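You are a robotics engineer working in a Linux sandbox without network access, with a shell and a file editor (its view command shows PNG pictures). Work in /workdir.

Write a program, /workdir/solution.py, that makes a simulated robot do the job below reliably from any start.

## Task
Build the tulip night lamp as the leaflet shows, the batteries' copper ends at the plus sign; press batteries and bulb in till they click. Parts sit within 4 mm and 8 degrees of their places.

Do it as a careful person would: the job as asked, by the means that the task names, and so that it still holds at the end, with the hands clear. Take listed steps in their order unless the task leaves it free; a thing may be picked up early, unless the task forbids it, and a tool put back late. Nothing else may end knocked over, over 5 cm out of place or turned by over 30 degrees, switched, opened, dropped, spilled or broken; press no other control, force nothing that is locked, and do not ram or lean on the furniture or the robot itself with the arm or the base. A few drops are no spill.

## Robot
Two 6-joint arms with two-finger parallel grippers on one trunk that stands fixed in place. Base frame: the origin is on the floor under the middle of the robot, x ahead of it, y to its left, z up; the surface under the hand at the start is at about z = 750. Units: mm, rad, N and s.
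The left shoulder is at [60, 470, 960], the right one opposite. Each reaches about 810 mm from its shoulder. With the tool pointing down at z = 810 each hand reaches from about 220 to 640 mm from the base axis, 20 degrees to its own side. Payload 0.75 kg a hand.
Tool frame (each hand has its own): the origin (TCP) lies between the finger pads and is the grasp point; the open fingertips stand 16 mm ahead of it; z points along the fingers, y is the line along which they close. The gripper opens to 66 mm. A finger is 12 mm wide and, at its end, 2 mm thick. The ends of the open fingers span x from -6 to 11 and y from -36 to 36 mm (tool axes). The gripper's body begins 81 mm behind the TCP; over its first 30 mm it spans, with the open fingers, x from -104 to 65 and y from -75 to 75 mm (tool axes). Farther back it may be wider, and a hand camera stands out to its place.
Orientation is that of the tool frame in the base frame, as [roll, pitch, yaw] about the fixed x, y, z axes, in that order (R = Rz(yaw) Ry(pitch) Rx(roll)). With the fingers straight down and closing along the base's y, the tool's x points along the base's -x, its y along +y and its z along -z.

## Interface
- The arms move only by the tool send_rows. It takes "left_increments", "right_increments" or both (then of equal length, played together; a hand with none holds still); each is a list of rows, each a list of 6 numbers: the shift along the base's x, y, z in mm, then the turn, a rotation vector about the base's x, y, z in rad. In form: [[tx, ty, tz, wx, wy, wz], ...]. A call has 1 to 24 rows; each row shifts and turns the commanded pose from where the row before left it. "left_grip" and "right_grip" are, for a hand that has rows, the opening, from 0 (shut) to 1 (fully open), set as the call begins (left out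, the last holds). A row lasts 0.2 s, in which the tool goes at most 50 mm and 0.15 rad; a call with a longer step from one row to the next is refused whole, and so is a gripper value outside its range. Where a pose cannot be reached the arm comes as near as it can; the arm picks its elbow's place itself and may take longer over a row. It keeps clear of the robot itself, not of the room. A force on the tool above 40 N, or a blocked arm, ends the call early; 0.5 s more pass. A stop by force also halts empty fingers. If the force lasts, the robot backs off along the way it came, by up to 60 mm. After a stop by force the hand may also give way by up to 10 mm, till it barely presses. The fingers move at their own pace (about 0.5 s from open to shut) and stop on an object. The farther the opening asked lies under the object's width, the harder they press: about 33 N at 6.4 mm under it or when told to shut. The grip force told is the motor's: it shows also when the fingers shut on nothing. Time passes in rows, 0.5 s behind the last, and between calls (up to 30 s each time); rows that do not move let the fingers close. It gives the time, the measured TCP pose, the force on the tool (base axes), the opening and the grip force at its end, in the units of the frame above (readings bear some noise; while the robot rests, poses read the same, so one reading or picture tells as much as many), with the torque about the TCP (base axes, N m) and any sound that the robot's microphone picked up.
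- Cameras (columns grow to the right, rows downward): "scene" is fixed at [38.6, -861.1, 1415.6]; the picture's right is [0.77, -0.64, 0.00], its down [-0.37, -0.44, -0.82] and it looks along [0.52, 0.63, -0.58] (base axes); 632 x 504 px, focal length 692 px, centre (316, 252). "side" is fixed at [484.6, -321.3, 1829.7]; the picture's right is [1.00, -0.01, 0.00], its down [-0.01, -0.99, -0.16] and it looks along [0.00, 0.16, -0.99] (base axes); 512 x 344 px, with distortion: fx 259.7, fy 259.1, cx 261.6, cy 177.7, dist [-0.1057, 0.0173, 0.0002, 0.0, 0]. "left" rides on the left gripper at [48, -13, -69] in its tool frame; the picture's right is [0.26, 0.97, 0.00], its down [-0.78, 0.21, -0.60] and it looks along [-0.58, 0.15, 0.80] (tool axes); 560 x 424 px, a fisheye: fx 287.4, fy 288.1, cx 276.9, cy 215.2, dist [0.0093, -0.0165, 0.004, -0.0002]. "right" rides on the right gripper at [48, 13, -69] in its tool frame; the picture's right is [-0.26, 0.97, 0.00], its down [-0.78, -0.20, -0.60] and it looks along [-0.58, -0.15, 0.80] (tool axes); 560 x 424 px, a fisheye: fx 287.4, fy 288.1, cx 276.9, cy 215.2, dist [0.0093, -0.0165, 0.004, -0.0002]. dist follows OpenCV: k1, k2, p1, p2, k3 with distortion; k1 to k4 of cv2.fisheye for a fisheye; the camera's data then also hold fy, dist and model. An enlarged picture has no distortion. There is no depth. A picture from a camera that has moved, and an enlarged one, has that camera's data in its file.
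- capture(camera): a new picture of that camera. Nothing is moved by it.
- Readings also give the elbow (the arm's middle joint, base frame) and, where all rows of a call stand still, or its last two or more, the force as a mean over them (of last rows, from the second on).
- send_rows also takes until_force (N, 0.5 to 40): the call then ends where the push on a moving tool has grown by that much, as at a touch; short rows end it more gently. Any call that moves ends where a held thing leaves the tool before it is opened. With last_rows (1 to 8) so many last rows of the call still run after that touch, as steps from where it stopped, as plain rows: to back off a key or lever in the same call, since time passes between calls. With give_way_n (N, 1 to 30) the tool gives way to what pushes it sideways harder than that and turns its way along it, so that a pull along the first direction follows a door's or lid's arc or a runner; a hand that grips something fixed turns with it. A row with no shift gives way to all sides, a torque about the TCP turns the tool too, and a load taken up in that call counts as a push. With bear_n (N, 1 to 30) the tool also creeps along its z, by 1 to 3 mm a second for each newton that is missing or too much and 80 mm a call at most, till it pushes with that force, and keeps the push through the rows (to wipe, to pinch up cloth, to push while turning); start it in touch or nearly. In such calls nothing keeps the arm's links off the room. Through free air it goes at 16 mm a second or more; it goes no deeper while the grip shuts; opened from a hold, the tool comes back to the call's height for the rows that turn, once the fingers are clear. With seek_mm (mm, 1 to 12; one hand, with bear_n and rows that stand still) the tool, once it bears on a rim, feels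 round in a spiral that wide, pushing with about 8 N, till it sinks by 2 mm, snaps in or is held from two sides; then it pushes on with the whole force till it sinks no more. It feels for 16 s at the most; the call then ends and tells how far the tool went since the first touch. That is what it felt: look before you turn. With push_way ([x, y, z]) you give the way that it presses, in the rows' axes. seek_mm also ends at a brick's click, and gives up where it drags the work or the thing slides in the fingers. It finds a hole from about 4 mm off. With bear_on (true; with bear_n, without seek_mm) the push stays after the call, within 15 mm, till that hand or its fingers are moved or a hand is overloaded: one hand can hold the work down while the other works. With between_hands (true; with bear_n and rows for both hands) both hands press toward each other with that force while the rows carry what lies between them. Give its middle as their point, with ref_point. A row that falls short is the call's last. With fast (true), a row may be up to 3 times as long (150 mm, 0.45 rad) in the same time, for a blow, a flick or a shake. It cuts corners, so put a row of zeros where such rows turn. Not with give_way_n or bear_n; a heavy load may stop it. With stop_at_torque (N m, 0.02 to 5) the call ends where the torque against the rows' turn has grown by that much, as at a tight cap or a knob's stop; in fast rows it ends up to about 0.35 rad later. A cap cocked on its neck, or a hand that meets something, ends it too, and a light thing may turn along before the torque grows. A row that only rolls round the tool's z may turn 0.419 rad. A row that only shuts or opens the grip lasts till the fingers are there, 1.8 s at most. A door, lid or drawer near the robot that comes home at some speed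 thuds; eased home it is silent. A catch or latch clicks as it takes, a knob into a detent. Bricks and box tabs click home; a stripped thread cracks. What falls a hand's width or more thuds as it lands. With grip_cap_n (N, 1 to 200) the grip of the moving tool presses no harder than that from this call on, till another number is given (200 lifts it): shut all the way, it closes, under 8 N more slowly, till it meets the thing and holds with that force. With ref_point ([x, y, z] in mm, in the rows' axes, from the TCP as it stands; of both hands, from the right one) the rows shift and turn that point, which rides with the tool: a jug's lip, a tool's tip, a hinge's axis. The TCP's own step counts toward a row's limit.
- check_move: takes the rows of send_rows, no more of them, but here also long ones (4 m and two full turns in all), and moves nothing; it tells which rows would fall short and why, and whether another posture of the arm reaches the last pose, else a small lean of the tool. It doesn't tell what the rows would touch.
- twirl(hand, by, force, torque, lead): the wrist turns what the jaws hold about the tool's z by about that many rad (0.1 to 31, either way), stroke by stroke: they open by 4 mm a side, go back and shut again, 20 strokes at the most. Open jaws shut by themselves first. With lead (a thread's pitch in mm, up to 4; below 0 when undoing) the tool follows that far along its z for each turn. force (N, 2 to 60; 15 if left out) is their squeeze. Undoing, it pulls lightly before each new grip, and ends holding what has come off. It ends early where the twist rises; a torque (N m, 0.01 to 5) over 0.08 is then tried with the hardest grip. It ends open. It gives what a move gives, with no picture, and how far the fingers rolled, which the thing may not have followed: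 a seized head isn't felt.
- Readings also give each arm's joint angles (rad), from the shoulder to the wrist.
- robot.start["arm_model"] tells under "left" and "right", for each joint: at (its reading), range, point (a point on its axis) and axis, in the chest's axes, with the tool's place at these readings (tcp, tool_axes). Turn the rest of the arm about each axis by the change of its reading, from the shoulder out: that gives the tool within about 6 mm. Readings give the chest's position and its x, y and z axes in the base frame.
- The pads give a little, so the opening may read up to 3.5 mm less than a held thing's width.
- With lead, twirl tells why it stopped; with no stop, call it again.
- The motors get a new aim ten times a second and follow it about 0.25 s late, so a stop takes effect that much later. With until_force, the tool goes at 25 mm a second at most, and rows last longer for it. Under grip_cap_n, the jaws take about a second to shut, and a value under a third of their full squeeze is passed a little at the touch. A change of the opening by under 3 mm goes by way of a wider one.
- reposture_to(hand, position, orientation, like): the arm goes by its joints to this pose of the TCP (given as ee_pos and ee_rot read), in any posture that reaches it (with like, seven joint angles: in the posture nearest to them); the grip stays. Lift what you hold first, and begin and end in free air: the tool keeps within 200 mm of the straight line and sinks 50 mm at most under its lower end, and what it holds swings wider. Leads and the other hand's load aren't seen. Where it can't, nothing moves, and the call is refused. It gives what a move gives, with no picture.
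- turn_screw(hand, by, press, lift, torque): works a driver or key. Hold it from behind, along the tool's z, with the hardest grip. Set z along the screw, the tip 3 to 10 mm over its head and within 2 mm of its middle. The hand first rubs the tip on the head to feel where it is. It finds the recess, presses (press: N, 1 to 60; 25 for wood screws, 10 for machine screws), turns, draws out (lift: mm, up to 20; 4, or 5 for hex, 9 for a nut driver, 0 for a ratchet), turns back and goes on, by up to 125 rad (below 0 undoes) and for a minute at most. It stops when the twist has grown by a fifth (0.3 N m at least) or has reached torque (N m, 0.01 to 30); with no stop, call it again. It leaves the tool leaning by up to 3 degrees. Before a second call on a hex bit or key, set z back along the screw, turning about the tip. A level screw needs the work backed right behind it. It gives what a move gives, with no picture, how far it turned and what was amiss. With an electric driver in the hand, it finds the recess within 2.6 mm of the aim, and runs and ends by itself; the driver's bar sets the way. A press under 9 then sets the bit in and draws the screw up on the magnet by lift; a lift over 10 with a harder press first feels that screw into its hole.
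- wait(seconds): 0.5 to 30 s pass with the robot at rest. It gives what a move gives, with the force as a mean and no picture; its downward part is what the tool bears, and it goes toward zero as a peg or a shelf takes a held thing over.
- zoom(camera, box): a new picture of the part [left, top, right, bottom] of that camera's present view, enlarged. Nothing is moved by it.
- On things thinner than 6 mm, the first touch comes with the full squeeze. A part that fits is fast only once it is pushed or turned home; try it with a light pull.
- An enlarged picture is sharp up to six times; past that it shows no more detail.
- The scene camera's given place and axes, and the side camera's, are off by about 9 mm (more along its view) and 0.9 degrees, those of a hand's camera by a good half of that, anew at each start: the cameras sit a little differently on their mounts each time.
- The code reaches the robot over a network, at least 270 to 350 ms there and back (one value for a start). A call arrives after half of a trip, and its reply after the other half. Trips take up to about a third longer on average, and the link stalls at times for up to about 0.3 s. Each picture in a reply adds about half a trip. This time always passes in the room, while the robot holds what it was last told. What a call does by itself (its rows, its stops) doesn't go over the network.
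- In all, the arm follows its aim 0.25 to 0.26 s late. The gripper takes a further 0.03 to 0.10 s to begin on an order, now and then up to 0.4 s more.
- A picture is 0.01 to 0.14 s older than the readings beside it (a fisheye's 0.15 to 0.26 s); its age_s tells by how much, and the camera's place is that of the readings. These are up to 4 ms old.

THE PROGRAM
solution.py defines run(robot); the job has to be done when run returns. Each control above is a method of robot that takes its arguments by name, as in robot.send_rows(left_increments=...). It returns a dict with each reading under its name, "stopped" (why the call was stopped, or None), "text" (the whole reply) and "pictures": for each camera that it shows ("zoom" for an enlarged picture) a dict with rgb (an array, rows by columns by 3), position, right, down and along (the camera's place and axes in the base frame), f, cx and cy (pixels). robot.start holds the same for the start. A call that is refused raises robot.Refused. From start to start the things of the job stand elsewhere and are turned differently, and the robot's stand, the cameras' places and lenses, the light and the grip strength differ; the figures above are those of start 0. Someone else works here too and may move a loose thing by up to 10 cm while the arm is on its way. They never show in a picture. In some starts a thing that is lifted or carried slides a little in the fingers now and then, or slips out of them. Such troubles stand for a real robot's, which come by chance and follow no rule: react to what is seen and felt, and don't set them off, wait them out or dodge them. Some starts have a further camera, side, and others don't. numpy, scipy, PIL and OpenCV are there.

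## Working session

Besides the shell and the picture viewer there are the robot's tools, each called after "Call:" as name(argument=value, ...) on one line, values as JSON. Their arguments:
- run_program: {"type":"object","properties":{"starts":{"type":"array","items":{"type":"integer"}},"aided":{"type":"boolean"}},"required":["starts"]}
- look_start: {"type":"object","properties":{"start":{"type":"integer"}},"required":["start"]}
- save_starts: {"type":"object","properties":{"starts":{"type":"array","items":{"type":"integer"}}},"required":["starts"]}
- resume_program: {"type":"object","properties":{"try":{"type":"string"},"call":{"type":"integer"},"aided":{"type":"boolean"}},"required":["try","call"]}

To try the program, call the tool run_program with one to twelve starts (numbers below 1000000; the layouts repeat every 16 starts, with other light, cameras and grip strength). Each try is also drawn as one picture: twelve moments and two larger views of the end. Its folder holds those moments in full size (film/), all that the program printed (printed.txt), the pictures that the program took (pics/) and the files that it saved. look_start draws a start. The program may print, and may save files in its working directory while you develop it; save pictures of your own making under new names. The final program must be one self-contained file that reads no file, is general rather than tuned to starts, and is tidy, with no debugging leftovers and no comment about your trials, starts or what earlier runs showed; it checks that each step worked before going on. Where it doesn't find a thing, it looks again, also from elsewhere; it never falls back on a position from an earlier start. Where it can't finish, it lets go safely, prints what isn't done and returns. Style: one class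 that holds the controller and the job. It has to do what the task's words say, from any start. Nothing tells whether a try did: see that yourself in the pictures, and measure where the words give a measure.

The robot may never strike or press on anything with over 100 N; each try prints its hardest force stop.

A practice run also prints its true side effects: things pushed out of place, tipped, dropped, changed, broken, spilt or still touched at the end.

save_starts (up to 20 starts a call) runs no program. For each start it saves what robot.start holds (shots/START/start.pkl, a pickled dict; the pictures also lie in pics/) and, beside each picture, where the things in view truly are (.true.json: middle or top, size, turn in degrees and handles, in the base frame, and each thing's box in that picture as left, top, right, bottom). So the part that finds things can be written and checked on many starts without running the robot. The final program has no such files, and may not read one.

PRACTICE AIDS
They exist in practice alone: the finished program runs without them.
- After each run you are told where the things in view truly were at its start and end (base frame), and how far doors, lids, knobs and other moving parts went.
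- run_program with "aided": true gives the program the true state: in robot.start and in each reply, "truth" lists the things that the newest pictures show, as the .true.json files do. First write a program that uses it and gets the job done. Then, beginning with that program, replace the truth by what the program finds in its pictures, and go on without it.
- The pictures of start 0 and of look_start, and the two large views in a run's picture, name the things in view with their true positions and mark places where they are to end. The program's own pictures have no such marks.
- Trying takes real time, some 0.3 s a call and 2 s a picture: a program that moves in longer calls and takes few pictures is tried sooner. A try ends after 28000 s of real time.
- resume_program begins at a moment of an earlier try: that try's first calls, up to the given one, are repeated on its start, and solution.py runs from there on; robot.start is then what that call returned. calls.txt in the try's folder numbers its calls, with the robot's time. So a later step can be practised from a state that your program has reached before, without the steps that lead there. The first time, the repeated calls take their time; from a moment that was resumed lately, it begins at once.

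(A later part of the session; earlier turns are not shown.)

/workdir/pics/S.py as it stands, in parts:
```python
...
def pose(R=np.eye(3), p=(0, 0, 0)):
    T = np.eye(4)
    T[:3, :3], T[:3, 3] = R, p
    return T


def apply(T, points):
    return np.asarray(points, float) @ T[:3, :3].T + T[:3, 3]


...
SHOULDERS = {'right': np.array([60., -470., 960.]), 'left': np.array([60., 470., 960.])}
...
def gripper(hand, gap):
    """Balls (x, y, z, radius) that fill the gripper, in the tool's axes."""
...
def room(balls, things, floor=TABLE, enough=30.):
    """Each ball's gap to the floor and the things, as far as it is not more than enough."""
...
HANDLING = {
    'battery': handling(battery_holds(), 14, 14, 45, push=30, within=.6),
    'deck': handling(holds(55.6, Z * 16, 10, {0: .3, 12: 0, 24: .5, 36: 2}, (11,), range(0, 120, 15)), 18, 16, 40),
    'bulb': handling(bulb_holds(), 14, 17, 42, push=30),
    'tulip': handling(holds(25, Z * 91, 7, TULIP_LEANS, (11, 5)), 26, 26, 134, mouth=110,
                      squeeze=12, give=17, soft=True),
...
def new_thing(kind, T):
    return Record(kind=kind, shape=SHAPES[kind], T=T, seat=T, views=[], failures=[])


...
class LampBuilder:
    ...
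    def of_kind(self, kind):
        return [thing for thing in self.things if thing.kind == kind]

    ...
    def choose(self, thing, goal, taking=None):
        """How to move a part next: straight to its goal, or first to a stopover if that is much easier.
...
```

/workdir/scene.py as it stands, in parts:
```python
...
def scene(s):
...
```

```bash
cd /workdir && cat src/e_reach.py src/g_run.py; cat mc.py; cat c3.py
```

```text
# ---------------------------------------------------------------- the gripper and the room around it

OPEN, FINGERTIP = 66., 16.
FINGER = [np.array([(x, y, z) for z, across, through in sections for x in across for y in through], float)
          for sections in ([(16, (-5, 10), (0, 2.5)), (-32, (-21, 20), (5.5, 24)), (-54, (-26, 22), (8, 25))],
                           [(-34, (0, 22), (5.5, 24)), (-42, (0, 28), (6, 25)), (-50, (0, 28), (7, 25)),
                            (-66, (-24, 21), (8, 25))])]


def blend(points, count):
    """Points along all straight lines between the given ones."""
    share = np.linspace(0, 1, count)[:, None, None, None]
    return (points[:, None] * share + points[None] * (1 - share)).reshape(-1, points.shape[1])


def finger_mask(lens, mount, gap, size):
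    """The pixels of a hand's camera that its fingers or its lens's rim cover."""
    mask = np.ones(size, np.uint8)
    cv2.circle(mask, tuple(int(c) for c in lens.centre), 296, 0, -1)
    for corners, side in product(FINGER, (-1, 1)):
        pixels = project(lens, apply(inv(mount), blend((corners + Y * gap / 2) * (1, side, 1), 7)))
        cv2.fillConvexPoly(mask, cv2.convexHull(np.round(pixels).astype(np.int32)), 1)
    return cv2.dilate(mask, np.ones((5, 5), np.uint8)).astype(np.float32)


@lru_cache
def gripper(hand, gap):
    """Balls (x, y, z, radius) that fill the gripper, in the tool's axes."""
    finger = []
    for back in (1, 4, 8, 13, 20, 30, 42, 58, 76):
        inner, outer = .117 * back, min(2.2 + .47 * back, 26)
        r = (outer - inner) / 2
        row = np.linspace(max(-5.5 - .29 * back, -25) + r, min(10.5 + .22 * back, 26) - r, 5 if back < 10 else 3)
        finger += [(x, gap / 2 + inner + r, 16 - back, r) for x in row]
    body = [(x, y, -92, 14) for x in (-10, 10) for y in range(-63, 64, 21)]
    body += [(x, y, z, 19) for x, z in ((-50, -116), (-72, -119), (-89, -109)) for y in (-10, 10)]
    body += [(x, 13 if hand == 'right' else -13, z, r) for x, z, r in ((51, -80, 16), (30, -87, 10))]
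    body += [(-10, 0, -120, 32), (-6, 0, -160, 38), (0, 0, -200, 42)]
    return np.vstack([finger, np.array(finger) * (1, -1, 1, 1), body])


def arm_balls(shoulder, tools, balls):
    """For each tool pose, the tool's balls and those of the forearm, in the base frame."""
    q = inverse(shoulder, tools)
    elbows = shoulder + Rotation.from_euler('ZY', q[:, :2]).apply(UPPER_ARM)
    forearm = np.linspace(tools[:, :3, 3] - HAND * tools[:, :3, 2], elbows, 6, axis=1)[:, 1:]
    centres = np.concatenate([balls[..., :3] @ tools[:, :3, :3].swapaxes(1, 2) + tools[:, None, :3, 3], forearm], 1)
    sizes = np.c_[np.broadcast_to(balls[..., 3], (len(q), balls.shape[-2])), np.full((len(q), 5), 42)]
    return np.dstack([centres, sizes])


def room(balls, things, floor=TABLE, enough=30.):
    """Each ball's gap to the floor and the things, as far as it is not more than enough."""
    centres, sizes = balls[..., :3].reshape(-1, 3), balls[..., 3].ravel()
    gaps = np.minimum(centres[:, 2] - sizes - floor, enough)
    for thing in things:
        hull = apply(thing.T, thing.shape.hull)
        close = np.flatnonzero(np.maximum(hull.min(0) - centres, centres - hull.max(0)).max(1) < gaps + sizes)
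        local = apply(inv(thing.T), centres[close])
        for part in thing.shape.pieces if len(close) else []:
            near = norm(local - part.centre, axis=1) - part.radius < gaps[close] + sizes[close]
            gaps[close[near]] = np.minimum(gaps[close[near]], distance(part, local[near]) - sizes[close[near]])
    return gaps.reshape(balls.shape[:-1])


def strain(shoulder, T, leeway=0.):
    """How awkward a tool pose is for an arm; infinite means out of reach, by more than the leeway in rad."""
    q = inverse(shoulder, T)
    stretch = norm(T[..., :3, 3] - HAND * T[..., :3, 2] - shoulder, axis=-1)
    spare = np.minimum(q - LOWEST, HIGHEST - q)
    cost = ((np.maximum(0, stretch - 555) / 25) ** 2 + 2 * (np.maximum(0, 1 - spare / .35) ** 2).sum(-1)
            + .1 * q[..., 3] ** 2 + .05 * q[..., 5] ** 2)
    return np.where((stretch > 595 + 100 * leeway) | (spare.min(-1) < -leeway), np.inf, cost)


def dead_band(shoulder, q):
    """How far each joint's aim runs ahead of it before it moves."""
    T, _, points = chain(shoulder, q)
    lever = np.hypot(*(points[3] + 80 * T[:3, 2] - shoulder)[:2])
    return np.array([3, 6 + lever / 52, 6.2, 3.8, 4, 2.6]) / 1000


def slant(shoulder, T):
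    """A way down to a pose on which none of the three big joints rests: the joints' rates and the shift."""
    J = jacobian(shoulder, inverse(shoulder, T), T[:3, 3] - HAND * T[:3, 2])[:3, :3]
    levers = norm(J, axis=0)
    down = np.linalg.solve(J, -Z) * levers
    rates = np.where(down < -1e-6, -1, 1) * np.maximum(abs(down), .3) / levers
    return rates, J @ rates


def sweep(shoulder, vias, step):
    """Joint angles through the vias, setting off and stopping gently, with at most step mm from one to the next."""
    path = []
    for a, b in zip(vias, vias[1:]):
        poses = [forward(shoulder, q) for q in np.linspace(a, b, 7)]
        length = 6 * max(norm(step_between(A, B) * [1, 1, 1, 260, 260, 260]) for A, B in zip(poses, poses[1:]))
        count = int(np.ceil(length / step)) + 2 if length > .1 else 0
        pace = np.minimum(np.minimum(np.arange(count), np.arange(count)[::-1]) + 1, 3)
        path += [a + (b - a) * share for share in np.cumsum(pace) / max(1, pace.sum())]
    return path


# ---------------------------------------------------------------- ways to hold the parts


def holds(width, point, depth, leans, openings=(12, 6), headings=(0,)):
    """Tool poses in a part's frame that pinch it at a point, so deep along the fingers.

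    At a lean of 0 the fingers point down the part's axis; a positive lean lowers the camera. Each lean, in
    degrees, comes with its cost.
    """
    found = []
    for (lean, cost), (rank, opening), heading in product(leans.items(), enumerate(openings), headings):
        R = rot(Z * np.radians(heading)) @ rot(-Y * np.radians(lean)) @ DOWN
        found.append(Record(T=pose(R, point - R @ (2.5, 0, depth)), point=point, width=width,
                            gap=min(OPEN, width + opening), cost=cost + 1.5 * rank))
    return found


def handling(ways, reach_in, entry, hover, mouth=0, stop=-2, push=0, within=1., squeeze=200, shut=0., give=6,
             soft=False, catch=0):
    """How a part is handled.

    The fingers go reach_in mm straight down around it. It is carried to its seat no lower than hover mm above it,
    begins to enclose other parts at the height mouth, goes straight down from the height entry and is aimed at
    the height stop. push is the most force its click may take, and it has to be within so many mm of the seat's
    axis. The fingers press with at most squeeze N and shut to a share of its width; the opening may then read
    give mm less than that width. A soft part is squashed. Within catch mm of its seat it is never drawn back.
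    """
    return Record(holds=ways, reach_in=reach_in, entry=entry, hover=hover, mouth=mouth, stop=stop, push=push,
                  within=within, squeeze=squeeze, shut=shut, give=give, soft=soft, catch=catch)


STEEP_LEANS = (45, 14), (135, 14), (150, 12), (180, 10), (200, 11)


def battery_holds():
    return [hold for tilt, depth in ((0, 11), (15, 12), (30, 13.5), (45, 15))
            for hold in holds(14, Z * 0, depth, {lean + way * tilt: (tilt / 25) ** 2
                                                 for lean in (-90, 90) for way in (-1, 1)})]


def bulb_holds():
    """The bulb is pinched by its glass; in a tight spot with the very fingertips, or by its collar or pin."""
    usual = {45: 1, 55: 0, 65: .2, 75: 1, 90: 1.5, 110: 1, 130: 2, -45: 4, -60: 3, -75: 2.5, -90: 1.5, -110: 1, -130: 2}
    fine = {side * lean: 4 for side in (-1, 1) for lean in range(78, 123, 4)}
    steep = [side * lean for side in (-1, 1) for lean in (90, 100, 110)]
    return (holds(16, Z * 35, 12.5, usual) + holds(16, Z * 36, 13.7, fine, (7,))
            + holds(12.9, Z * 18, 13, dict.fromkeys(steep, 5), (7,))
            + holds(4.1, Z * 4, 13.3, dict.fromkeys(steep, 7), (6,)))


def ring_holds():
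    """The ring is pinched across its tube, beside the bow, or less well across tube and bow.

    The steep leans serve to turn it over by way of its side.
    """
    usual = [hold for tilt, depth, cost in ((0, 10.5, 0), (15, 12, .2), (30, 14, 2))
             for width, y, headings, extra in ((26, 2.5, (90, 270), 0), (34, -4.5, (0, 180), 2.5))
             for hold in holds(width, np.array([0, y, 8]), depth, {-tilt: 1.5 * cost + extra, tilt: cost + extra},
                               (13, 7), headings)]
    return usual + [hold for (side, heading), (lean, depth) in product(((-1, 90), (1, 270)), STEEP_LEANS)
                    for hold in holds(26, Z * 7, depth, {side * lean: 9}, (11,), (heading,))]


STRADDLES = holds(16, Z * 15, 16, {0: 0, 12: .5, 24: 1.5}, (4,), range(0, 360, 20))
TULIP_LEANS = {0: .6, 15: .1, 25: 0, 33: .1, 40: .5, 48: 2.5, 57: 4, 70: 6}
HANDLING = {
    'battery': handling(battery_holds(), 14, 14, 45, push=30, within=.6),
    'deck': handling(holds(55.6, Z * 16, 10, {0: .3, 12: 0, 24: .5, 36: 2}, (11,), range(0, 120, 15)), 18, 16, 40),
    'bulb': handling(bulb_holds(), 14, 17, 42, push=30),
    'tulip': handling(holds(25, Z * 91, 7, TULIP_LEANS, (11, 5)), 26, 26, 134, mouth=110,
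                      squeeze=12, give=17, soft=True),
    'dome': handling(holds(15.8, Z * 157, 7, {0: 1, 12: .3, 22: 0, 32: .4, 42: 1.5}, (20,)), 22, 12, 138,
                     mouth=114, within=1.2),
    'ring': handling(ring_holds(), 16, 28, 52, stop=1, within=.7, squeeze=4, shut=.93, soft=True, catch=19),
}

def run(robot):
    builder = LampBuilder(robot)
    try:
        builder.build()
    except Exception as trouble:
        print(f'Stopped: {trouble}. Not in the lamp: {", ".join(builder.undone())}.')
    try:
        builder.retire()
    except Exception as trouble:
        print(f'The hands could not be taken away: {trouble}.')
from scene import *
import pickle
def layout(seed):
    g=np.random.default_rng(seed); b=builder(0); b.things=b.things[:1]; b.floor=762
    o=np.array([g.choice([-100,-50,0]),g.choice([-50,0,50,100,150]),750.])
    def add(k,T): t=new_thing(k,T); b.things.append(t); return t
    def free(k,T,m):
        p=apply(T,SHAPES[k].skin); p=p[p[:,2]>p[:,2].min()+3]
        return room(np.c_[p[:,:2],np.maximum(p[:,2],T[2,3]+m),0*p[:,0]],b.things,0).min()>m*.9 and room(np.c_[p,0*p[:,0]],b.things,0).min()>1.5
    b.board=add('board',pose(rot(Z*np.radians(g.uniform(-100,-80))),o+(g.uniform(400,440),g.uniform(10,70),0)))
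    for p in RACK: add('tulip',b.board.T@pose(p=p))
    add('leaflet',pose(rot(Z*g.uniform(-.1,.1)),(g.uniform(686,750),o[1]-100,750))@pose(p=X*-121.5))
    for k,lo,hi,m in (('foot',(380,-250),(600,-150),8),('deck',(380,-490),(600,-240),10),('dome',(380,-600),(640,-320),15),('ring',(330,-300),(610,190),8),('battery',(325,-300),(615,245),8),('battery',(325,-300),(615,245),8),('bulb',(330,-345),(600,220),8)):
        for _ in range(500):
            p=o+np.r_[g.uniform(lo,hi),0]; T=shifted(spin(g.uniform(0,6.3))@(np.eye(4) if k in('foot','deck','dome','ring') else grounded(SHAPES[k],SHAPES[k].rests[0][0])),p)
            if k in('ring','battery','bulb') and (abs(apply(inv(b.board.T),p)[:2])<(118,83)).all(): T=shifted(T,8*Z)
            if k in('deck','dome'): T=shifted(T,8*Z)
            if free(k,T,m): add(k,T); break
        else: return None
    b.foot=b.of_kind('foot')[0]; b.lamp=[b.foot]; return b
def play(seed):
    b=layout(seed)
    if b is None: return
    out=[]; worst=[0]
    def note(t,p):
        s=('%s%.0f/%.0f'%(p.arm.name[0],p.cost,lean_of(p.hold)) if p.cost<np.inf else 'inf')+('' if p.final else '*'); worst[0]=max(worst[0],p.cost)
        if 12<p.cost<np.inf:
            tool=(t.T@p.grasp)[None]; bl=arm_balls(p.arm.shoulder,tool,gripper(p.arm.name,round(p.gap)))[0]
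            s+='(s%.1f'%(strain(p.arm.shoulder,tool)[0])+''.join(' %s %.1f r%.0f'%(x.kind,(r:=room(bl,[x],0)).min(),bl[r.argmin(),3]) for x in b.besides(t) if room(bl,[x],0).min()<1)+')'
        out.append(t.kind[:3]+' '+s)
    def install(t,anchor,seat):
        for i in range(5):
            p=b.choose(t,anchor.T@seat); note(t,p)
            if p.cost==np.inf or p.final: break
            t.T=p.goal
        else: worst[0]=999
        t.T=anchor.T@seat; b.lamp.append(t)
    b.install=install; b.take_stock=lambda:None; b.find=lambda t:setattr(t,'views',[0]); b.pick=lambda t,p:True
    def place(t,p,a): note(t,p); out[-1]='R'+out[-1]; t.T=p.goal; return True
    b.place=place
    try: b.build()
    except Exception as e: worst[0]=9999; out.append(repr(e)[:60])
    print(seed,'%.0f'%worst[0],' '.join(out),flush=True)
if __name__=='__main__':
    for seed in (range(int(sys.argv[1]),int(sys.argv[2])) if sys.argv[1]!='-' else map(int,sys.argv[2:])): play(seed)
from mc import *
for seed in (52,53,269,385,197,110,55):
    b=layout(seed); r=b.of_kind('ring')[0]
    print(seed,'ring',r.T[:3,3],np.degrees(yaw_of(r.T)).round(),'foot',b.foot.T[:2,3],np.degrees(yaw_of(b.foot.T)).round(),'board',b.board.T[:2,3],'dome',b.of_kind('dome')[0].T[:2,3])
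    b.things=[t for t in b.things if t.kind not in('tulip','battery','bulb','deck','dome')]+[new_thing('dome',b.foot.T@pose(p=Z*34.7))]
    for nm,T,h in (('take',r.T,41),('place',b.foot.T@pose(p=Z*177.7),52)):
        e=b.ease(r,T,h); print('   ',nm,[round(min(w.cost for w in e if w.arm is a),1) for a in b.arms])
```

```bash
cd /workdir && cat scene.py; sed -n 1,140p src/c_parts.py; nproc
```

```text
from dev import *
KIND={'wooden lamp foot':'foot','green moss deck':'deck','pink chenille tulip':'tulip','clear dome':'dome','pink bow ring':'ring','teal battery':'battery','plug-in bulb':'bulb','tulip board':'board'}
def truths(s):
    T={}
    for f in glob.glob(f'shots/{s}/pics/*.true.json'):
        for t in json.load(open(f))['things']: T[t['name'],tuple(t['centre'])]=t
    return list(T.values())
def scene(s):
    b=builder(s); b.things=b.things[:1]; b.floor=762
    for t in truths(s):
        k=KIND.get(t['name'],'leaflet' if 'leaflet' in t['name'] else None); c=np.array(t['centre']); R=rot(Z*np.radians(t['yaw']))
        if k is None: continue
        if k=='leaflet': T=pose(rot(Z*np.radians(t['yaw']+90)),(*c[:2],750))@pose(p=X*-121.5)
        elif k=='battery': T=pose(frame(R@X,Z),c)
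        elif k=='bulb': R=frame(R@[0,-1,.09],Z); T=pose(R,c-R@Z*23)
        elif k=='ring': T=pose(R,np.r_[(c+R@Y*5)[:2],t['foot_top_z'][0]+1])
        else: T=pose(R,np.r_[c[:2],t['foot_top_z'][0]])
        b.things.append(new_thing(k,T))
    b.foot=b.of_kind('foot')[0]; b.lamp=[b.foot]; b.board=b.of_kind('board')[0]
    if not b.of_kind('leaflet'): b.things.append(new_thing('leaflet',pose(p=(max(600,b.foot.T[0,3]+65),-80,750))))
    return b
def lean_of(h): return np.degrees(np.arctan2(-h.T[2,0],-h.T[2,2]))
if __name__=='__main__':
  for s in map(int,sys.argv[1:]):
    b=scene(s); o=f'{s}:'; t0=time.time()
    def go(k,anchor,seat):
        global o
        if not [t for t in b.of_kind(k) if all(t is not p for p in b.lamp)]: o+=' (no %s)'%k; return new_thing(k,anchor.T@seat)
        t=b.loose(k); g=anchor.T@seat; p=b.choose(t,g)
        o+=f' {k[:3]} '+('%s%.1f/%.0f'%(p.arm.name[0],p.cost,lean_of(p.hold)) if p.cost<np.inf else 'inf')+('' if p.final else '*')
        if p.cost>9 and p.cost<np.inf:
            tool=(t.T@p.grasp)[None]; bl=arm_balls(p.arm.shoulder,tool,gripper(p.arm.name,round(p.gap)))[0]
            o+='(g%.0f s%.1f'%(p.gap,strain(p.arm.shoulder,tool)[0])+''.join(' %s %.1f r%.0f'%(x.kind,(r:=room(bl,[x],0)-.2*bl[:,3]).min(),bl[r.argmin(),3]) for x in b.besides(t) if (room(bl,[x],0)-.2*bl[:,3]).min()<1)+')'
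        t.T=g; b.lamp.append(t); return t
    for y in (-21,21): go('battery',b.foot,pose(frame(X,Z),(0,y,19.2)))
    d=go('deck',b.foot,pose(p=Z*30)); go('bulb',d,pose(p=Z*10))
    for h in sorted(DECK_HOLES, key=lambda hole: -np.linalg.norm(apply(d.T, hole) - SHOULDERS['right'])): go('tulip',d,pose(p=h+Z*4))
    d=go('dome',b.foot,pose(p=Z*34)); go('ring',d,pose(p=Z*143)); print(o,'%.0fs'%(time.time()-t0),flush=True)

# ---------------------------------------------------------------- the things on the table

ROUND = 36
PLUS = (35.3, 2.6, 10.7)
RACK = np.array([(x, 41, 8) for x in (-75, 0, 75)])
DECK_HOLES = [rot(Z * a) @ X * 20.1 for a in np.radians([90, 210, 330])]


def solid(pieces, step=2., fuzz=0., turns=1, sign=None, rests=(), marks=(), headings=1):
    """A shape, and what tells it in a picture.

    step spaces the points of its outline and fuzz tells how ragged its pink edges are. It looks the same after
    each of so many turns about z. sign is the colour, radius and place of its most telling patch, rests are
    the ways it can lie on the table, each with the number of headings to try, and marks are coloured points
    that tell which of so many headings it has.
    """
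    skin = []
    for part in pieces:
        sides = zip(part.corners, np.roll(part.corners, -1, 0))
        a, b = np.vstack([part.corners] + [spread(start, end, 15) for start, end in sides]).T
        if part.kind == 'lathe':
            skin += [apply(part.T @ turn, np.c_[a, 0 * a, b]) for turn in spins(12)]
        else:
            skin += [apply(part.T, np.c_[a, b, 0 * a + z]) for z in (0, part.height)]
    skin = np.vstack(skin)
    hull = skin[ConvexHull(skin).vertices]
    skin = skin[np.unique(np.round(skin / 8), axis=0, return_index=True)[1]]
    middle = (hull.min(0) + hull.max(0)) / 2
    return Record(pieces=pieces, step=step, fuzz=fuzz, turns=turns, sign=sign, rests=rests, marks=marks,
                  headings=headings, skin=skin, hull=hull, middle=middle, squash=np.eye(3),
                  radius=norm(hull - middle, axis=1).max())


def squashed(shape, way, share):
    """The shape pressed together along a direction, to a share of its width."""
    return Record(**{**vars(shape), 'squash': np.eye(3) - (1 - share) * np.outer(way, way)})


def standing(height, headings):
    return pose(p=Z * height), headings


def lying(height, rise):
    return pose(frame([np.cos(rise), 0, np.sin(rise)], Z), Z * height), 24


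def foot_wall(colour):
    rim = [(66, 2.5), (66, 40.8), (64, 43), (58.9, 43), (56.9, 41.4)]
    inside = [(56.9, 30), (52.5, 30), (52.5, 10.7), (0, 10.7), (0, 0), (63.5, 0)]
    return lathe([(r, z, colour) for r, z in rim] + [(r, z, None) for r, z in inside])


def foot_shape():
    pieces = [foot_wall('wood')]
    for y in (-21, 21):
        pieces.append(box((-26.1, y - 3.9, 10.7), (26.1, y + 3.9, 12.2), 'black'))
        for end in (-1, 1):
            pieces.append(box((26.1 * end, y - 7.2, 10.7), (28.9 * end, y + 7.2, 23.4), 'black'))
            pieces += [box((17.3 * end, y + 7.8 * side, 10.7), (22.7 * end, y + 9.9 * side, 20.9), 'black')
                       for side in (-1, 1)]
    arm = np.array([(5.4, -2), (5.4, 2), (2, 2)])
    plus = np.vstack([arm @ rot(Z * k * np.pi / 2)[:2, :2].T for k in range(4)]) + PLUS[:2]
    strips = [(x, y, 12.2) for x in (-12, -4, 4, 12) for y in (-21, 21)]
    return solid(pieces + [prism(plus, 'red', .2, pose(p=Z * 10.7))], sign=('wood', 60, Z * 30),
                 rests=[standing(0, 1)], marks=[('black', strips), ('red', [PLUS] * 8)], headings=120)


def closed_foot_shape():
    """The foot once the deck hides its inside; its wood looks pale through the dome."""
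    return solid([foot_wall('pale')], turns=ROUND, sign=('wood', 60, Z * 30), rests=[standing(0, 1)])


def board_shape():
    pegs = [box((x - 3, y - 2, 8), (x + 3, y + 2, 14), None) for x in (-91, -51, -17, 23) for y in (-41, -59)]
    pieces = [box((-120, -85, 0), (120, 85, 8), 'wood', False), box((-87, 29, 8), (87, 53, 28), 'wood'),
              box((73, -62, 8), (97, -38, 22), 'wood'), box((67, -10, 8), (83, 6, 16), None)]
    return solid(pieces + pegs, 4., sign=('wood', 95, Z * 8), rests=[standing(0, 24)],
                 marks=[('pink', [hole + 91 * Z for hole in RACK])], headings=2)


def leaflet_shape():
    slope = pose(frame([-.84, 0, .55], -Y))
    hem = piece('prism', [(-140, 0, 'white'), (140, 0, 'white'), (140, 120, None), (-140, 120, 'white')], slope, .5)
    easel = prism([(2, 0), (243, 0), (243, 352), (232, 352)], None, 280, pose(rot(X * np.pi / 2), Y * 140))
    return solid([hem, easel], 6.)


def deck_shape():
    body = lathe([(2.2, 0, None), (56.1, 0, 'green'), (56.1, 4, 'green'), (27.8, 4, 'green'), (27.8, 24, 'green'),
                  (27, 24, None), (26, 24, None), (26, 17, None), (14, 17, None), (14, 24, None), (13, 24, 'green'),
                  (7.2, 24, 'gold'), (4.5, 24, 'green'), (2.2, 20.7, 'hole')])
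    bush = [(2.2, 17, None), (6, 17, None), (6, 24, None), (4.3, 24, 'green'), (2.2, 20.7, 'hole')]
    return solid([body] + [lathe(bush, pose(p=hole)) for hole in DECK_HOLES], turns=3, sign=('green', 50, Z * 10),
                 rests=[standing(4, 1)], marks=[('hole', [hole + Z * 21.5 for hole in DECK_HOLES])], headings=40)


def battery_shape():
    return solid([lathe([(0, -25, 'teal'), (6.7, -25, 'teal'), (7.05, -24.6, 'teal'), (7.05, 9.1, 'copper'),
                         (7.05, 23.2, 'copper'), (6.7, 23.6, 'any'), (0, 23.6, None)])],
                 1., turns=ROUND, sign=('teal', 10, Z * -8), rests=[lying(10, 0)])


def bulb_shape():
    return solid([lathe([(0, 0, 'gold'), (.9, 0, 'gold'), (2.05, 2, 'gold'), (2.05, 14.1, 'white'),
                         (6.45, 14.1, 'white'), (6.45, 25.9, 'white'), (5.9, 25.9, 'cream'), (8, 31.5, 'cream'),
                         (8, 40.4, 'cream'), (5, 45.2, 'cream'), (0, 45.2, None)])],
                 1., turns=ROUND, sign=('cream', 8, Z * 35), rests=[lying(8, .09)])


def tulip_shape():
    head = [(3.9, 75), (8.8, 80), (11.3, 85), (12.4, 91), (11.2, 97), (9.8, 102), (8.2, 105)]
    stem = [(0, 0), (.6, 0), (1.95, 2.5), (1.95, 69)]
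    return solid([lathe([(r, z, 'stem') for r, z in stem] + [(r, z, 'pink') for r, z in head] + [(0, 105, None)])],
                 1., 1.2, ROUND, sign=('pink', 13, Z * 91), rests=[standing(7, 1), lying(4, .11)])


def dome_shape():
    crown = [(55.5 * np.cos(a), 85.5 + 55.5 * np.sin(a), 'glass') for a in np.linspace(0, 1.08, 6)]
    return solid([lathe([(0, 0, None), (55.5, 0, 'glass')] + crown + [(15, 138.9, None), (0, 138.9, None)]),
                  lathe([(0, 139, 'wood'), (15, 139, 'wood'), (15, 142.7, 'wood'), (7.9, 142.7, 'wood'),
                         (7.9, 165.1, 'wood'), (5.8, 168, 'wood'), (0, 168, None)])],
                 turns=ROUND, sign=('knob', 13, Z * 150), rests=[(pose(rot(Y * .08), Z * 7), 8)])


def ring_shape():
    a = np.arange(16) * np.pi / 8
    loops = [prism(np.c_[x + 10.65 * np.cos(a), 9 + 7.5 * np.sin(a)], 'pink', 12.05,
                   pose(rot(X * np.pi / 2), Y * -11.65)) for x in (-11.8, 11.8)]
    tube = lathe([(8.75, 0, 'pink'), (13.55, 0, 'pink'), (13.55, 14, 'pink'), (8.75, 14, 'pink')], merges=True)
    flipped, on_bow = pose(rot(X * np.pi), Z * 16), pose(rot(X * np.pi / 2), Z * 24)
    return solid([tube] + loops, 1., sign=('pink', 20, (0, -8, 10)),
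                 rests=[standing(4, 24), (flipped, 24), (on_bow, 24)])


SHAPES = {'foot': foot_shape(), 'lamp': closed_foot_shape(), 'board': board_shape(), 'deck': deck_shape(),
          'battery': battery_shape(), 'bulb': bulb_shape(), 'tulip': tulip_shape(), 'dome': dome_shape(),
          'ring': ring_shape(), 'leaflet': leaflet_shape(),
          'stand': solid([box((-300, -560, 0), (190, 560, 835), None)]),
          'unseen': solid([box((620, -500, 0), (900, 500, 1150), None)])}
2
```

```bash
cd /workdir && cat > c6.py <<'E'
from scene import *
for s in range(16):
    b=scene(s); o=f'{s}: '
    for t in b.things:
        if t.kind in('ring','battery','bulb','dome','deck','foot'):
            d=[norm(t.T[:2,3]-SHOULDERS[h][:2]) for h in('right','left')]
            o+='%s(%.0f,%.0f)%s%.0f '%(t.kind[:3],*t.T[:2,3],'RL'[np.argmin(d)],min(d))
    print(o)
E
python3 c6.py; python3 c3.py
```

```text
0: foo(574,-199)R581 dec(432,-387)R381 dom(485,-574)R438 rin(574,-60)R658 bat(376,168)L437 bat(416,-211)R440 bul(325,-255)R341 
1: foo(492,-62)R594 dec(331,-147)R422 dom(395,-330)R363 rin(330,-34)R513 bat(255,229)L310 bat(228,53)L450 bul(411,328)L379 
2: foo(489,-175)R521 dec(461,-371)R413 dom(452,-523)R396 rin(356,-157)R431 bat(411,173)L460 bat(412,242)L419 bul(573,-335)R530 
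3: foo(314,-198)R372 dec(379,-483)R319 dom(539,-327)R500 rin(504,-28)R626 bat(444,-209)R464 bat(390,197)L428 bul(300,33)L499 
4: foo(292,-141)R403 dec(282,-330)R262 dom(300,-516)R244 rin(485,-158)R527 bat(271,212)L333 bat(418,81)L529 bul(284,177)L369 
5: foo(482,-217)R492 dec(416,-392)R364 dom(460,-567)R412 rin(289,-288)R292 bat(251,-169)R356 bat(412,69)L534 bul(253,161)L364 
6: foo(566,-191)R578 dec(591,-358)R543 dom(397,-516)R340 rin(414,-156)R473 bat(582,-17)R691 bat(423,227)L437 bul(404,35)L554 
7: foo(495,-137)R548 dec(327,-336)R299 dom(546,-305)R513 rin(344,-131)R442 bat(281,-6)R514 bat(384,307)L363 bul(350,-205)R393 
8: foo(512,-204)R524 dec(416,-406)R362 dom(528,-593)R484 rin(353,110)L464 bat(455,173)L494 bat(372,-189)R420 bul(521,-34)R634 
9: foo(295,-169)R382 dec(452,-253)R448 dom(383,-495)R324 rin(420,-63)R543 bat(266,207)L334 bat(254,-50)R463 bul(445,7)L602 
10: foo(585,-230)R577 dec(410,-416)R354 dom(582,-571)R532 rin(369,139)L453 bat(557,21)L670 bat(389,-199)R426 bul(433,-229)R444 
11: foo(332,-251)R349 dec(321,-408)R268 dom(425,-650)R407 rin(457,-308)R429 bat(513,-89)R592 bat(464,-219)R476 bul(467,-137)R525 
12: foo(478,-242)R476 dec(439,-491)R380 dom(286,-589)R255 rin(333,-181)R398 bat(307,-61)R478 bat(291,-343)R264 bul(312,-234)R345 
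13: foo(438,-123)R513 dec(330,-308)R315 dom(514,-314)R480 rin(253,-17)R492 bat(356,-15)R543 bat(286,211)L344 bul(414,137)L486 
14: foo(484,-58)R591 dec(416,-295)R397 dom(391,-428)R334 rin(559,62)L645 bat(393,323)L364 bat(323,-123)R435 bul(354,-180)R413 
15: foo(344,-154)R425 dec(404,-367)R359 dom(373,-506)R315 rin(522,-97)R594 bat(522,60)L618 bat(445,246)L445 bul(437,260)L432 
52 ring [571.53   1.87 750.  ] -80.0 foot [ 467.57 -148.42] 88.0 board [420.78 110.38] dome [ 410.46 -477.93]
    take [inf, inf]
    place [0.1, inf]
53 ring [579.21  43.85 750.  ] -178.0 foot [ 511.97 -237.05] 66.0 board [413.25  15.99] dome [ 401.07 -644.3 ]
    take [inf, inf]
    place [0.1, inf]
269 ring [608.75  15.86 750.  ] -114.0 foot [ 427.35 -194.85] -72.0 board [409.65  62.96] dome [ 591.39 -346.34]
    take [inf, inf]
    place [0.0, inf]
385 ring [563.22   9.75 750.  ] -175.0 foot [ 404.74 -165.33] -108.0 board [406.9   61.86] dome [ 420.67 -473.99]
    take [inf, inf]
    place [0.0, inf]
197 ring [590.31 182.05 750.  ] -74.0 foot [408.13 -14.62] 30.0 board [431.98 194.27] dome [ 551.76 -227.22]
    take [inf, 0.4]
    place [0.1, 0.0]
110 ring [476.61  38.31 750.  ] -60.0 foot [345.14 -29.74] 35.0 board [378.5  190.13] dome [ 496.43 -327.38]
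    take [99.7, 0.3]
    place [0.0, 0.0]
55 ring [ 476.47 -121.89  750.  ] 9.0 foot [534.93  -5.29] 24.0 board [408.73 173.81] dome [ 390.99 -354.8 ]
    take [0.1, inf]
    place [inf, 0.2]
```

```bash
cd /workdir && cat > c7.py <<'E'
from scene import *
r=new_thing('ring',np.eye(4))
for i,h in enumerate(HANDLING['ring'].holds):
    o=[]
    for g in (h.gap,h.width+1):
        bl=gripper('right',round(g)).copy(); bl[:,:3]=apply(h.T,bl[:,:3])
        r2=new_thing('ring',np.eye(4)); r2.shape=Record(**{**vars(r.shape),'pieces':r.shape.pieces[1:]})
        o.append(room(bl,[r2],-100).min())
    print(i,'w',h.width,'gap',h.gap,'cost %.1f'%h.cost,'z',h.T[:3,2].round(2),'x',h.T[:3,0].round(2),'bow gap',np.round(o,1))
for s in range(16):
    b=scene(s); r=b.of_kind('ring')[0]
    b.things=[t for t in b.things if t.kind not in('tulip','battery','bulb','deck','dome')]+[new_thing('dome',b.foot.T@pose(p=Z*34.7))]
    p=b.choose(r,b.foot.T@pose(p=Z*177.7))
    print(s,p.arm.name,[i for i,h in enumerate(HANDLING['ring'].holds) if h is p.hold],'%.1f'%p.cost,p.final)
E
python3 c7.py
```

```text
0 w 26 gap 39 cost 0.0 z [ 0.  0. -1.] x [-0. -1.  0.] bow gap [4.3 3.3]
1 w 26 gap 39 cost 0.0 z [ 0.  0. -1.] x [0. 1. 0.] bow gap [3.6 2.4]
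2 w 26 gap 33 cost 1.5 z [ 0.  0. -1.] x [-0. -1.  0.] bow gap [3.7 3.3]
3 w 26 gap 33 cost 1.5 z [ 0.  0. -1.] x [0. 1. 0.] bow gap [2.8 2.4]
4 w 34 gap 47 cost 2.5 z [ 0.  0. -1.] x [-1.  0.  0.] bow gap [ 4.4 -1.6]
5 w 34 gap 47 cost 2.5 z [ 0.  0. -1.] x [ 1. -0.  0.] bow gap [ 4.4 -1.6]
6 w 34 gap 41 cost 4.0 z [ 0.  0. -1.] x [-1.  0.  0.] bow gap [ 1.4 -1.6]
7 w 34 gap 41 cost 4.0 z [ 0.  0. -1.] x [ 1. -0.  0.] bow gap [ 1.4 -1.6]
8 w 26 gap 39 cost 0.3 z [-0.   -0.26 -0.97] x [-0.   -0.97  0.26] bow gap [5.4 5.4]
9 w 26 gap 39 cost 0.3 z [ 0.    0.26 -0.97] x [0.   0.97 0.26] bow gap [1.5 0.3]
10 w 26 gap 33 cost 1.8 z [-0.   -0.26 -0.97] x [-0.   -0.97  0.26] bow gap [5.4 5.4]
11 w 26 gap 33 cost 1.8 z [ 0.    0.26 -0.97] x [0.   0.97 0.26] bow gap [0.6 0.3]
12 w 26 gap 39 cost 0.2 z [ 0.    0.26 -0.97] x [-0.   -0.97 -0.26] bow gap [2.3 1.1]
13 w 26 gap 39 cost 0.2 z [-0.   -0.26 -0.97] x [ 0.    0.97 -0.26] bow gap [5.2 5.1]
14 w 26 gap 33 cost 1.7 z [ 0.    0.26 -0.97] x [-0.   -0.97 -0.26] bow gap [1.5 1.1]
15 w 26 gap 33 cost 1.7 z [-0.   -0.26 -0.97] x [ 0.    0.97 -0.26] bow gap [5.1 5.1]
16 w 34 gap 47 cost 2.8 z [-0.26  0.   -0.97] x [-0.97  0.    0.26] bow gap [ 4.4 -1.6]
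17 w 34 gap 47 cost 2.8 z [ 0.26 -0.   -0.97] x [ 0.97 -0.    0.26] bow gap [ 4.4 -1.6]
18 w 34 gap 41 cost 4.3 z [-0.26  0.   -0.97] x [-0.97  0.    0.26] bow gap [ 1.4 -1.6]
19 w 34 gap 41 cost 4.3 z [ 0.26 -0.   -0.97] x [ 0.97 -0.    0.26] bow gap [ 1.4 -1.6]
20 w 34 gap 47 cost 2.7 z [ 0.26  0.   -0.97] x [-0.97  0.   -0.26] bow gap [ 4.4 -1.6]
21 w 34 gap 47 cost 2.7 z [-0.26  0.   -0.97] x [ 0.97 -0.   -0.26] bow gap [ 4.4 -1.6]
22 w 34 gap 41 cost 4.2 z [ 0.26  0.   -0.97] x [-0.97  0.   -0.26] bow gap [ 1.4 -1.6]
23 w 34 gap 41 cost 4.2 z [-0.26  0.   -0.97] x [ 0.97 -0.   -0.26] bow gap [ 1.4 -1.6]
24 w 26 gap 39 cost 3.0 z [-0.   -0.5  -0.87] x [-0.   -0.87  0.5 ] bow gap [6.4 6.4]
25 w 26 gap 39 cost 3.0 z [ 0.    0.5  -0.87] x [0.   0.87 0.5 ] bow gap [-0.6 -2. ]
26 w 26 gap 33 cost 4.5 z [-0.   -0.5  -0.87] x [-0.   -0.87  0.5 ] bow gap [6.4 6.4]
27 w 26 gap 33 cost 4.5 z [ 0.    0.5  -0.87] x [0.   0.87 0.5 ] bow gap [-1.8 -2. ]
28 w 26 gap 39 cost 2.0 z [ 0.    0.5  -0.87] x [-0.   -0.87 -0.5 ] bow gap [ 0.1 -1.2]
29 w 26 gap 39 cost 2.0 z [-0.   -0.5  -0.87] x [ 0.    0.87 -0.5 ] bow gap [6.3 6.3]
30 w 26 gap 33 cost 3.5 z [ 0.    0.5  -0.87] x [-0.   -0.87 -0.5 ] bow gap [-1.  -1.2]
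31 w 26 gap 33 cost 3.5 z [-0.   -0.5  -0.87] x [ 0.    0.87 -0.5 ] bow gap [6.3 6.3]
32 w 34 gap 47 cost 5.5 z [-0.5   0.   -0.87] x [-0.87  0.    0.5 ] bow gap [ 4.4 -1.6]
33 w 34 gap 47 cost 5.5 z [ 0.5  -0.   -0.87] x [ 0.87 -0.    0.5 ] bow gap [ 4.4 -1.6]
34 w 34 gap 41 cost 7.0 z [-0.5   0.   -0.87] x [-0.87  0.    0.5 ] bow gap [ 1.4 -1.6]
35 w 34 gap 41 cost 7.0 z [ 0.5  -0.   -0.87] x [ 0.87 -0.    0.5 ] bow gap [ 1.4 -1.6]
36 w 34 gap 47 cost 4.5 z [ 0.5   0.   -0.87] x [-0.87  0.   -0.5 ] bow gap [ 4.4 -1.6]
37 w 34 gap 47 cost 4.5 z [-0.5   0.   -0.87] x [ 0.87 -0.   -0.5 ] bow gap [ 4.4 -1.6]
38 w 34 gap 41 cost 6.0 z [ 0.5   0.   -0.87] x [-0.87  0.   -0.5 ] bow gap [ 1.4 -1.6]
39 w 34 gap 41 cost 6.0 z [-0.5   0.   -0.87] x [ 0.87 -0.   -0.5 ] bow gap [ 1.4 -1.6]
40 w 26 gap 37 cost 9.0 z [-0.   -0.71 -0.71] x [-0.   -0.71  0.71] bow gap [4.8 4.8]
41 w 26 gap 37 cost 9.0 z [-0.   -0.71  0.71] x [0.   0.71 0.71] bow gap [-88.1 -88.1]
42 w 26 gap 37 cost 9.0 z [-0.   -0.5   0.87] x [0.   0.87 0.5 ] bow gap [-119.8 -119.8]
43 w 26 gap 37 cost 9.0 z [-0. -0.  1.] x [0. 1. 0.] bow gap [-145. -145.]
44 w 26 gap 37 cost 9.0 z [0.   0.34 0.94] x [ 0.    0.94 -0.34] bow gap [-132.4 -132.4]
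45 w 26 gap 37 cost 9.0 z [-0.   -0.71 -0.71] x [ 0.    0.71 -0.71] bow gap [4.7 4.7]
46 w 26 gap 37 cost 9.0 z [-0.   -0.71  0.71] x [-0.   -0.71 -0.71] bow gap [-84.6 -84.6]
47 w 26 gap 37 cost 9.0 z [-0.   -0.5   0.87] x [-0.   -0.87 -0.5 ] bow gap [-117.3 -117.3]
48 w 26 gap 37 cost 9.0 z [-0. -0.  1.] x [-0. -1. -0.] bow gap [-145. -145.]
49 w 26 gap 37 cost 9.0 z [0.   0.34 0.94] x [-0.   -0.94  0.34] bow gap [-134.1 -134.1]
0 right [36] 102.5 False
1 right [0] 6.8 False
2 right [5] 3.5 True
3 right [29] 2.8 True
4 right [0] 0.6 True
5 right [0] 0.6 True
6 right [9] 2.0 True
7 right [8] 0.9 True
8 right [29] 3.0 True
9 right [1] 0.7 True
10 left [13] 6.3 False
11 right [0] 0.1 True
12 right [0] 1.0 True
13 right [12] 0.4 True
14 left [36] 13.4 False
15 right [12] 1.1 True
```

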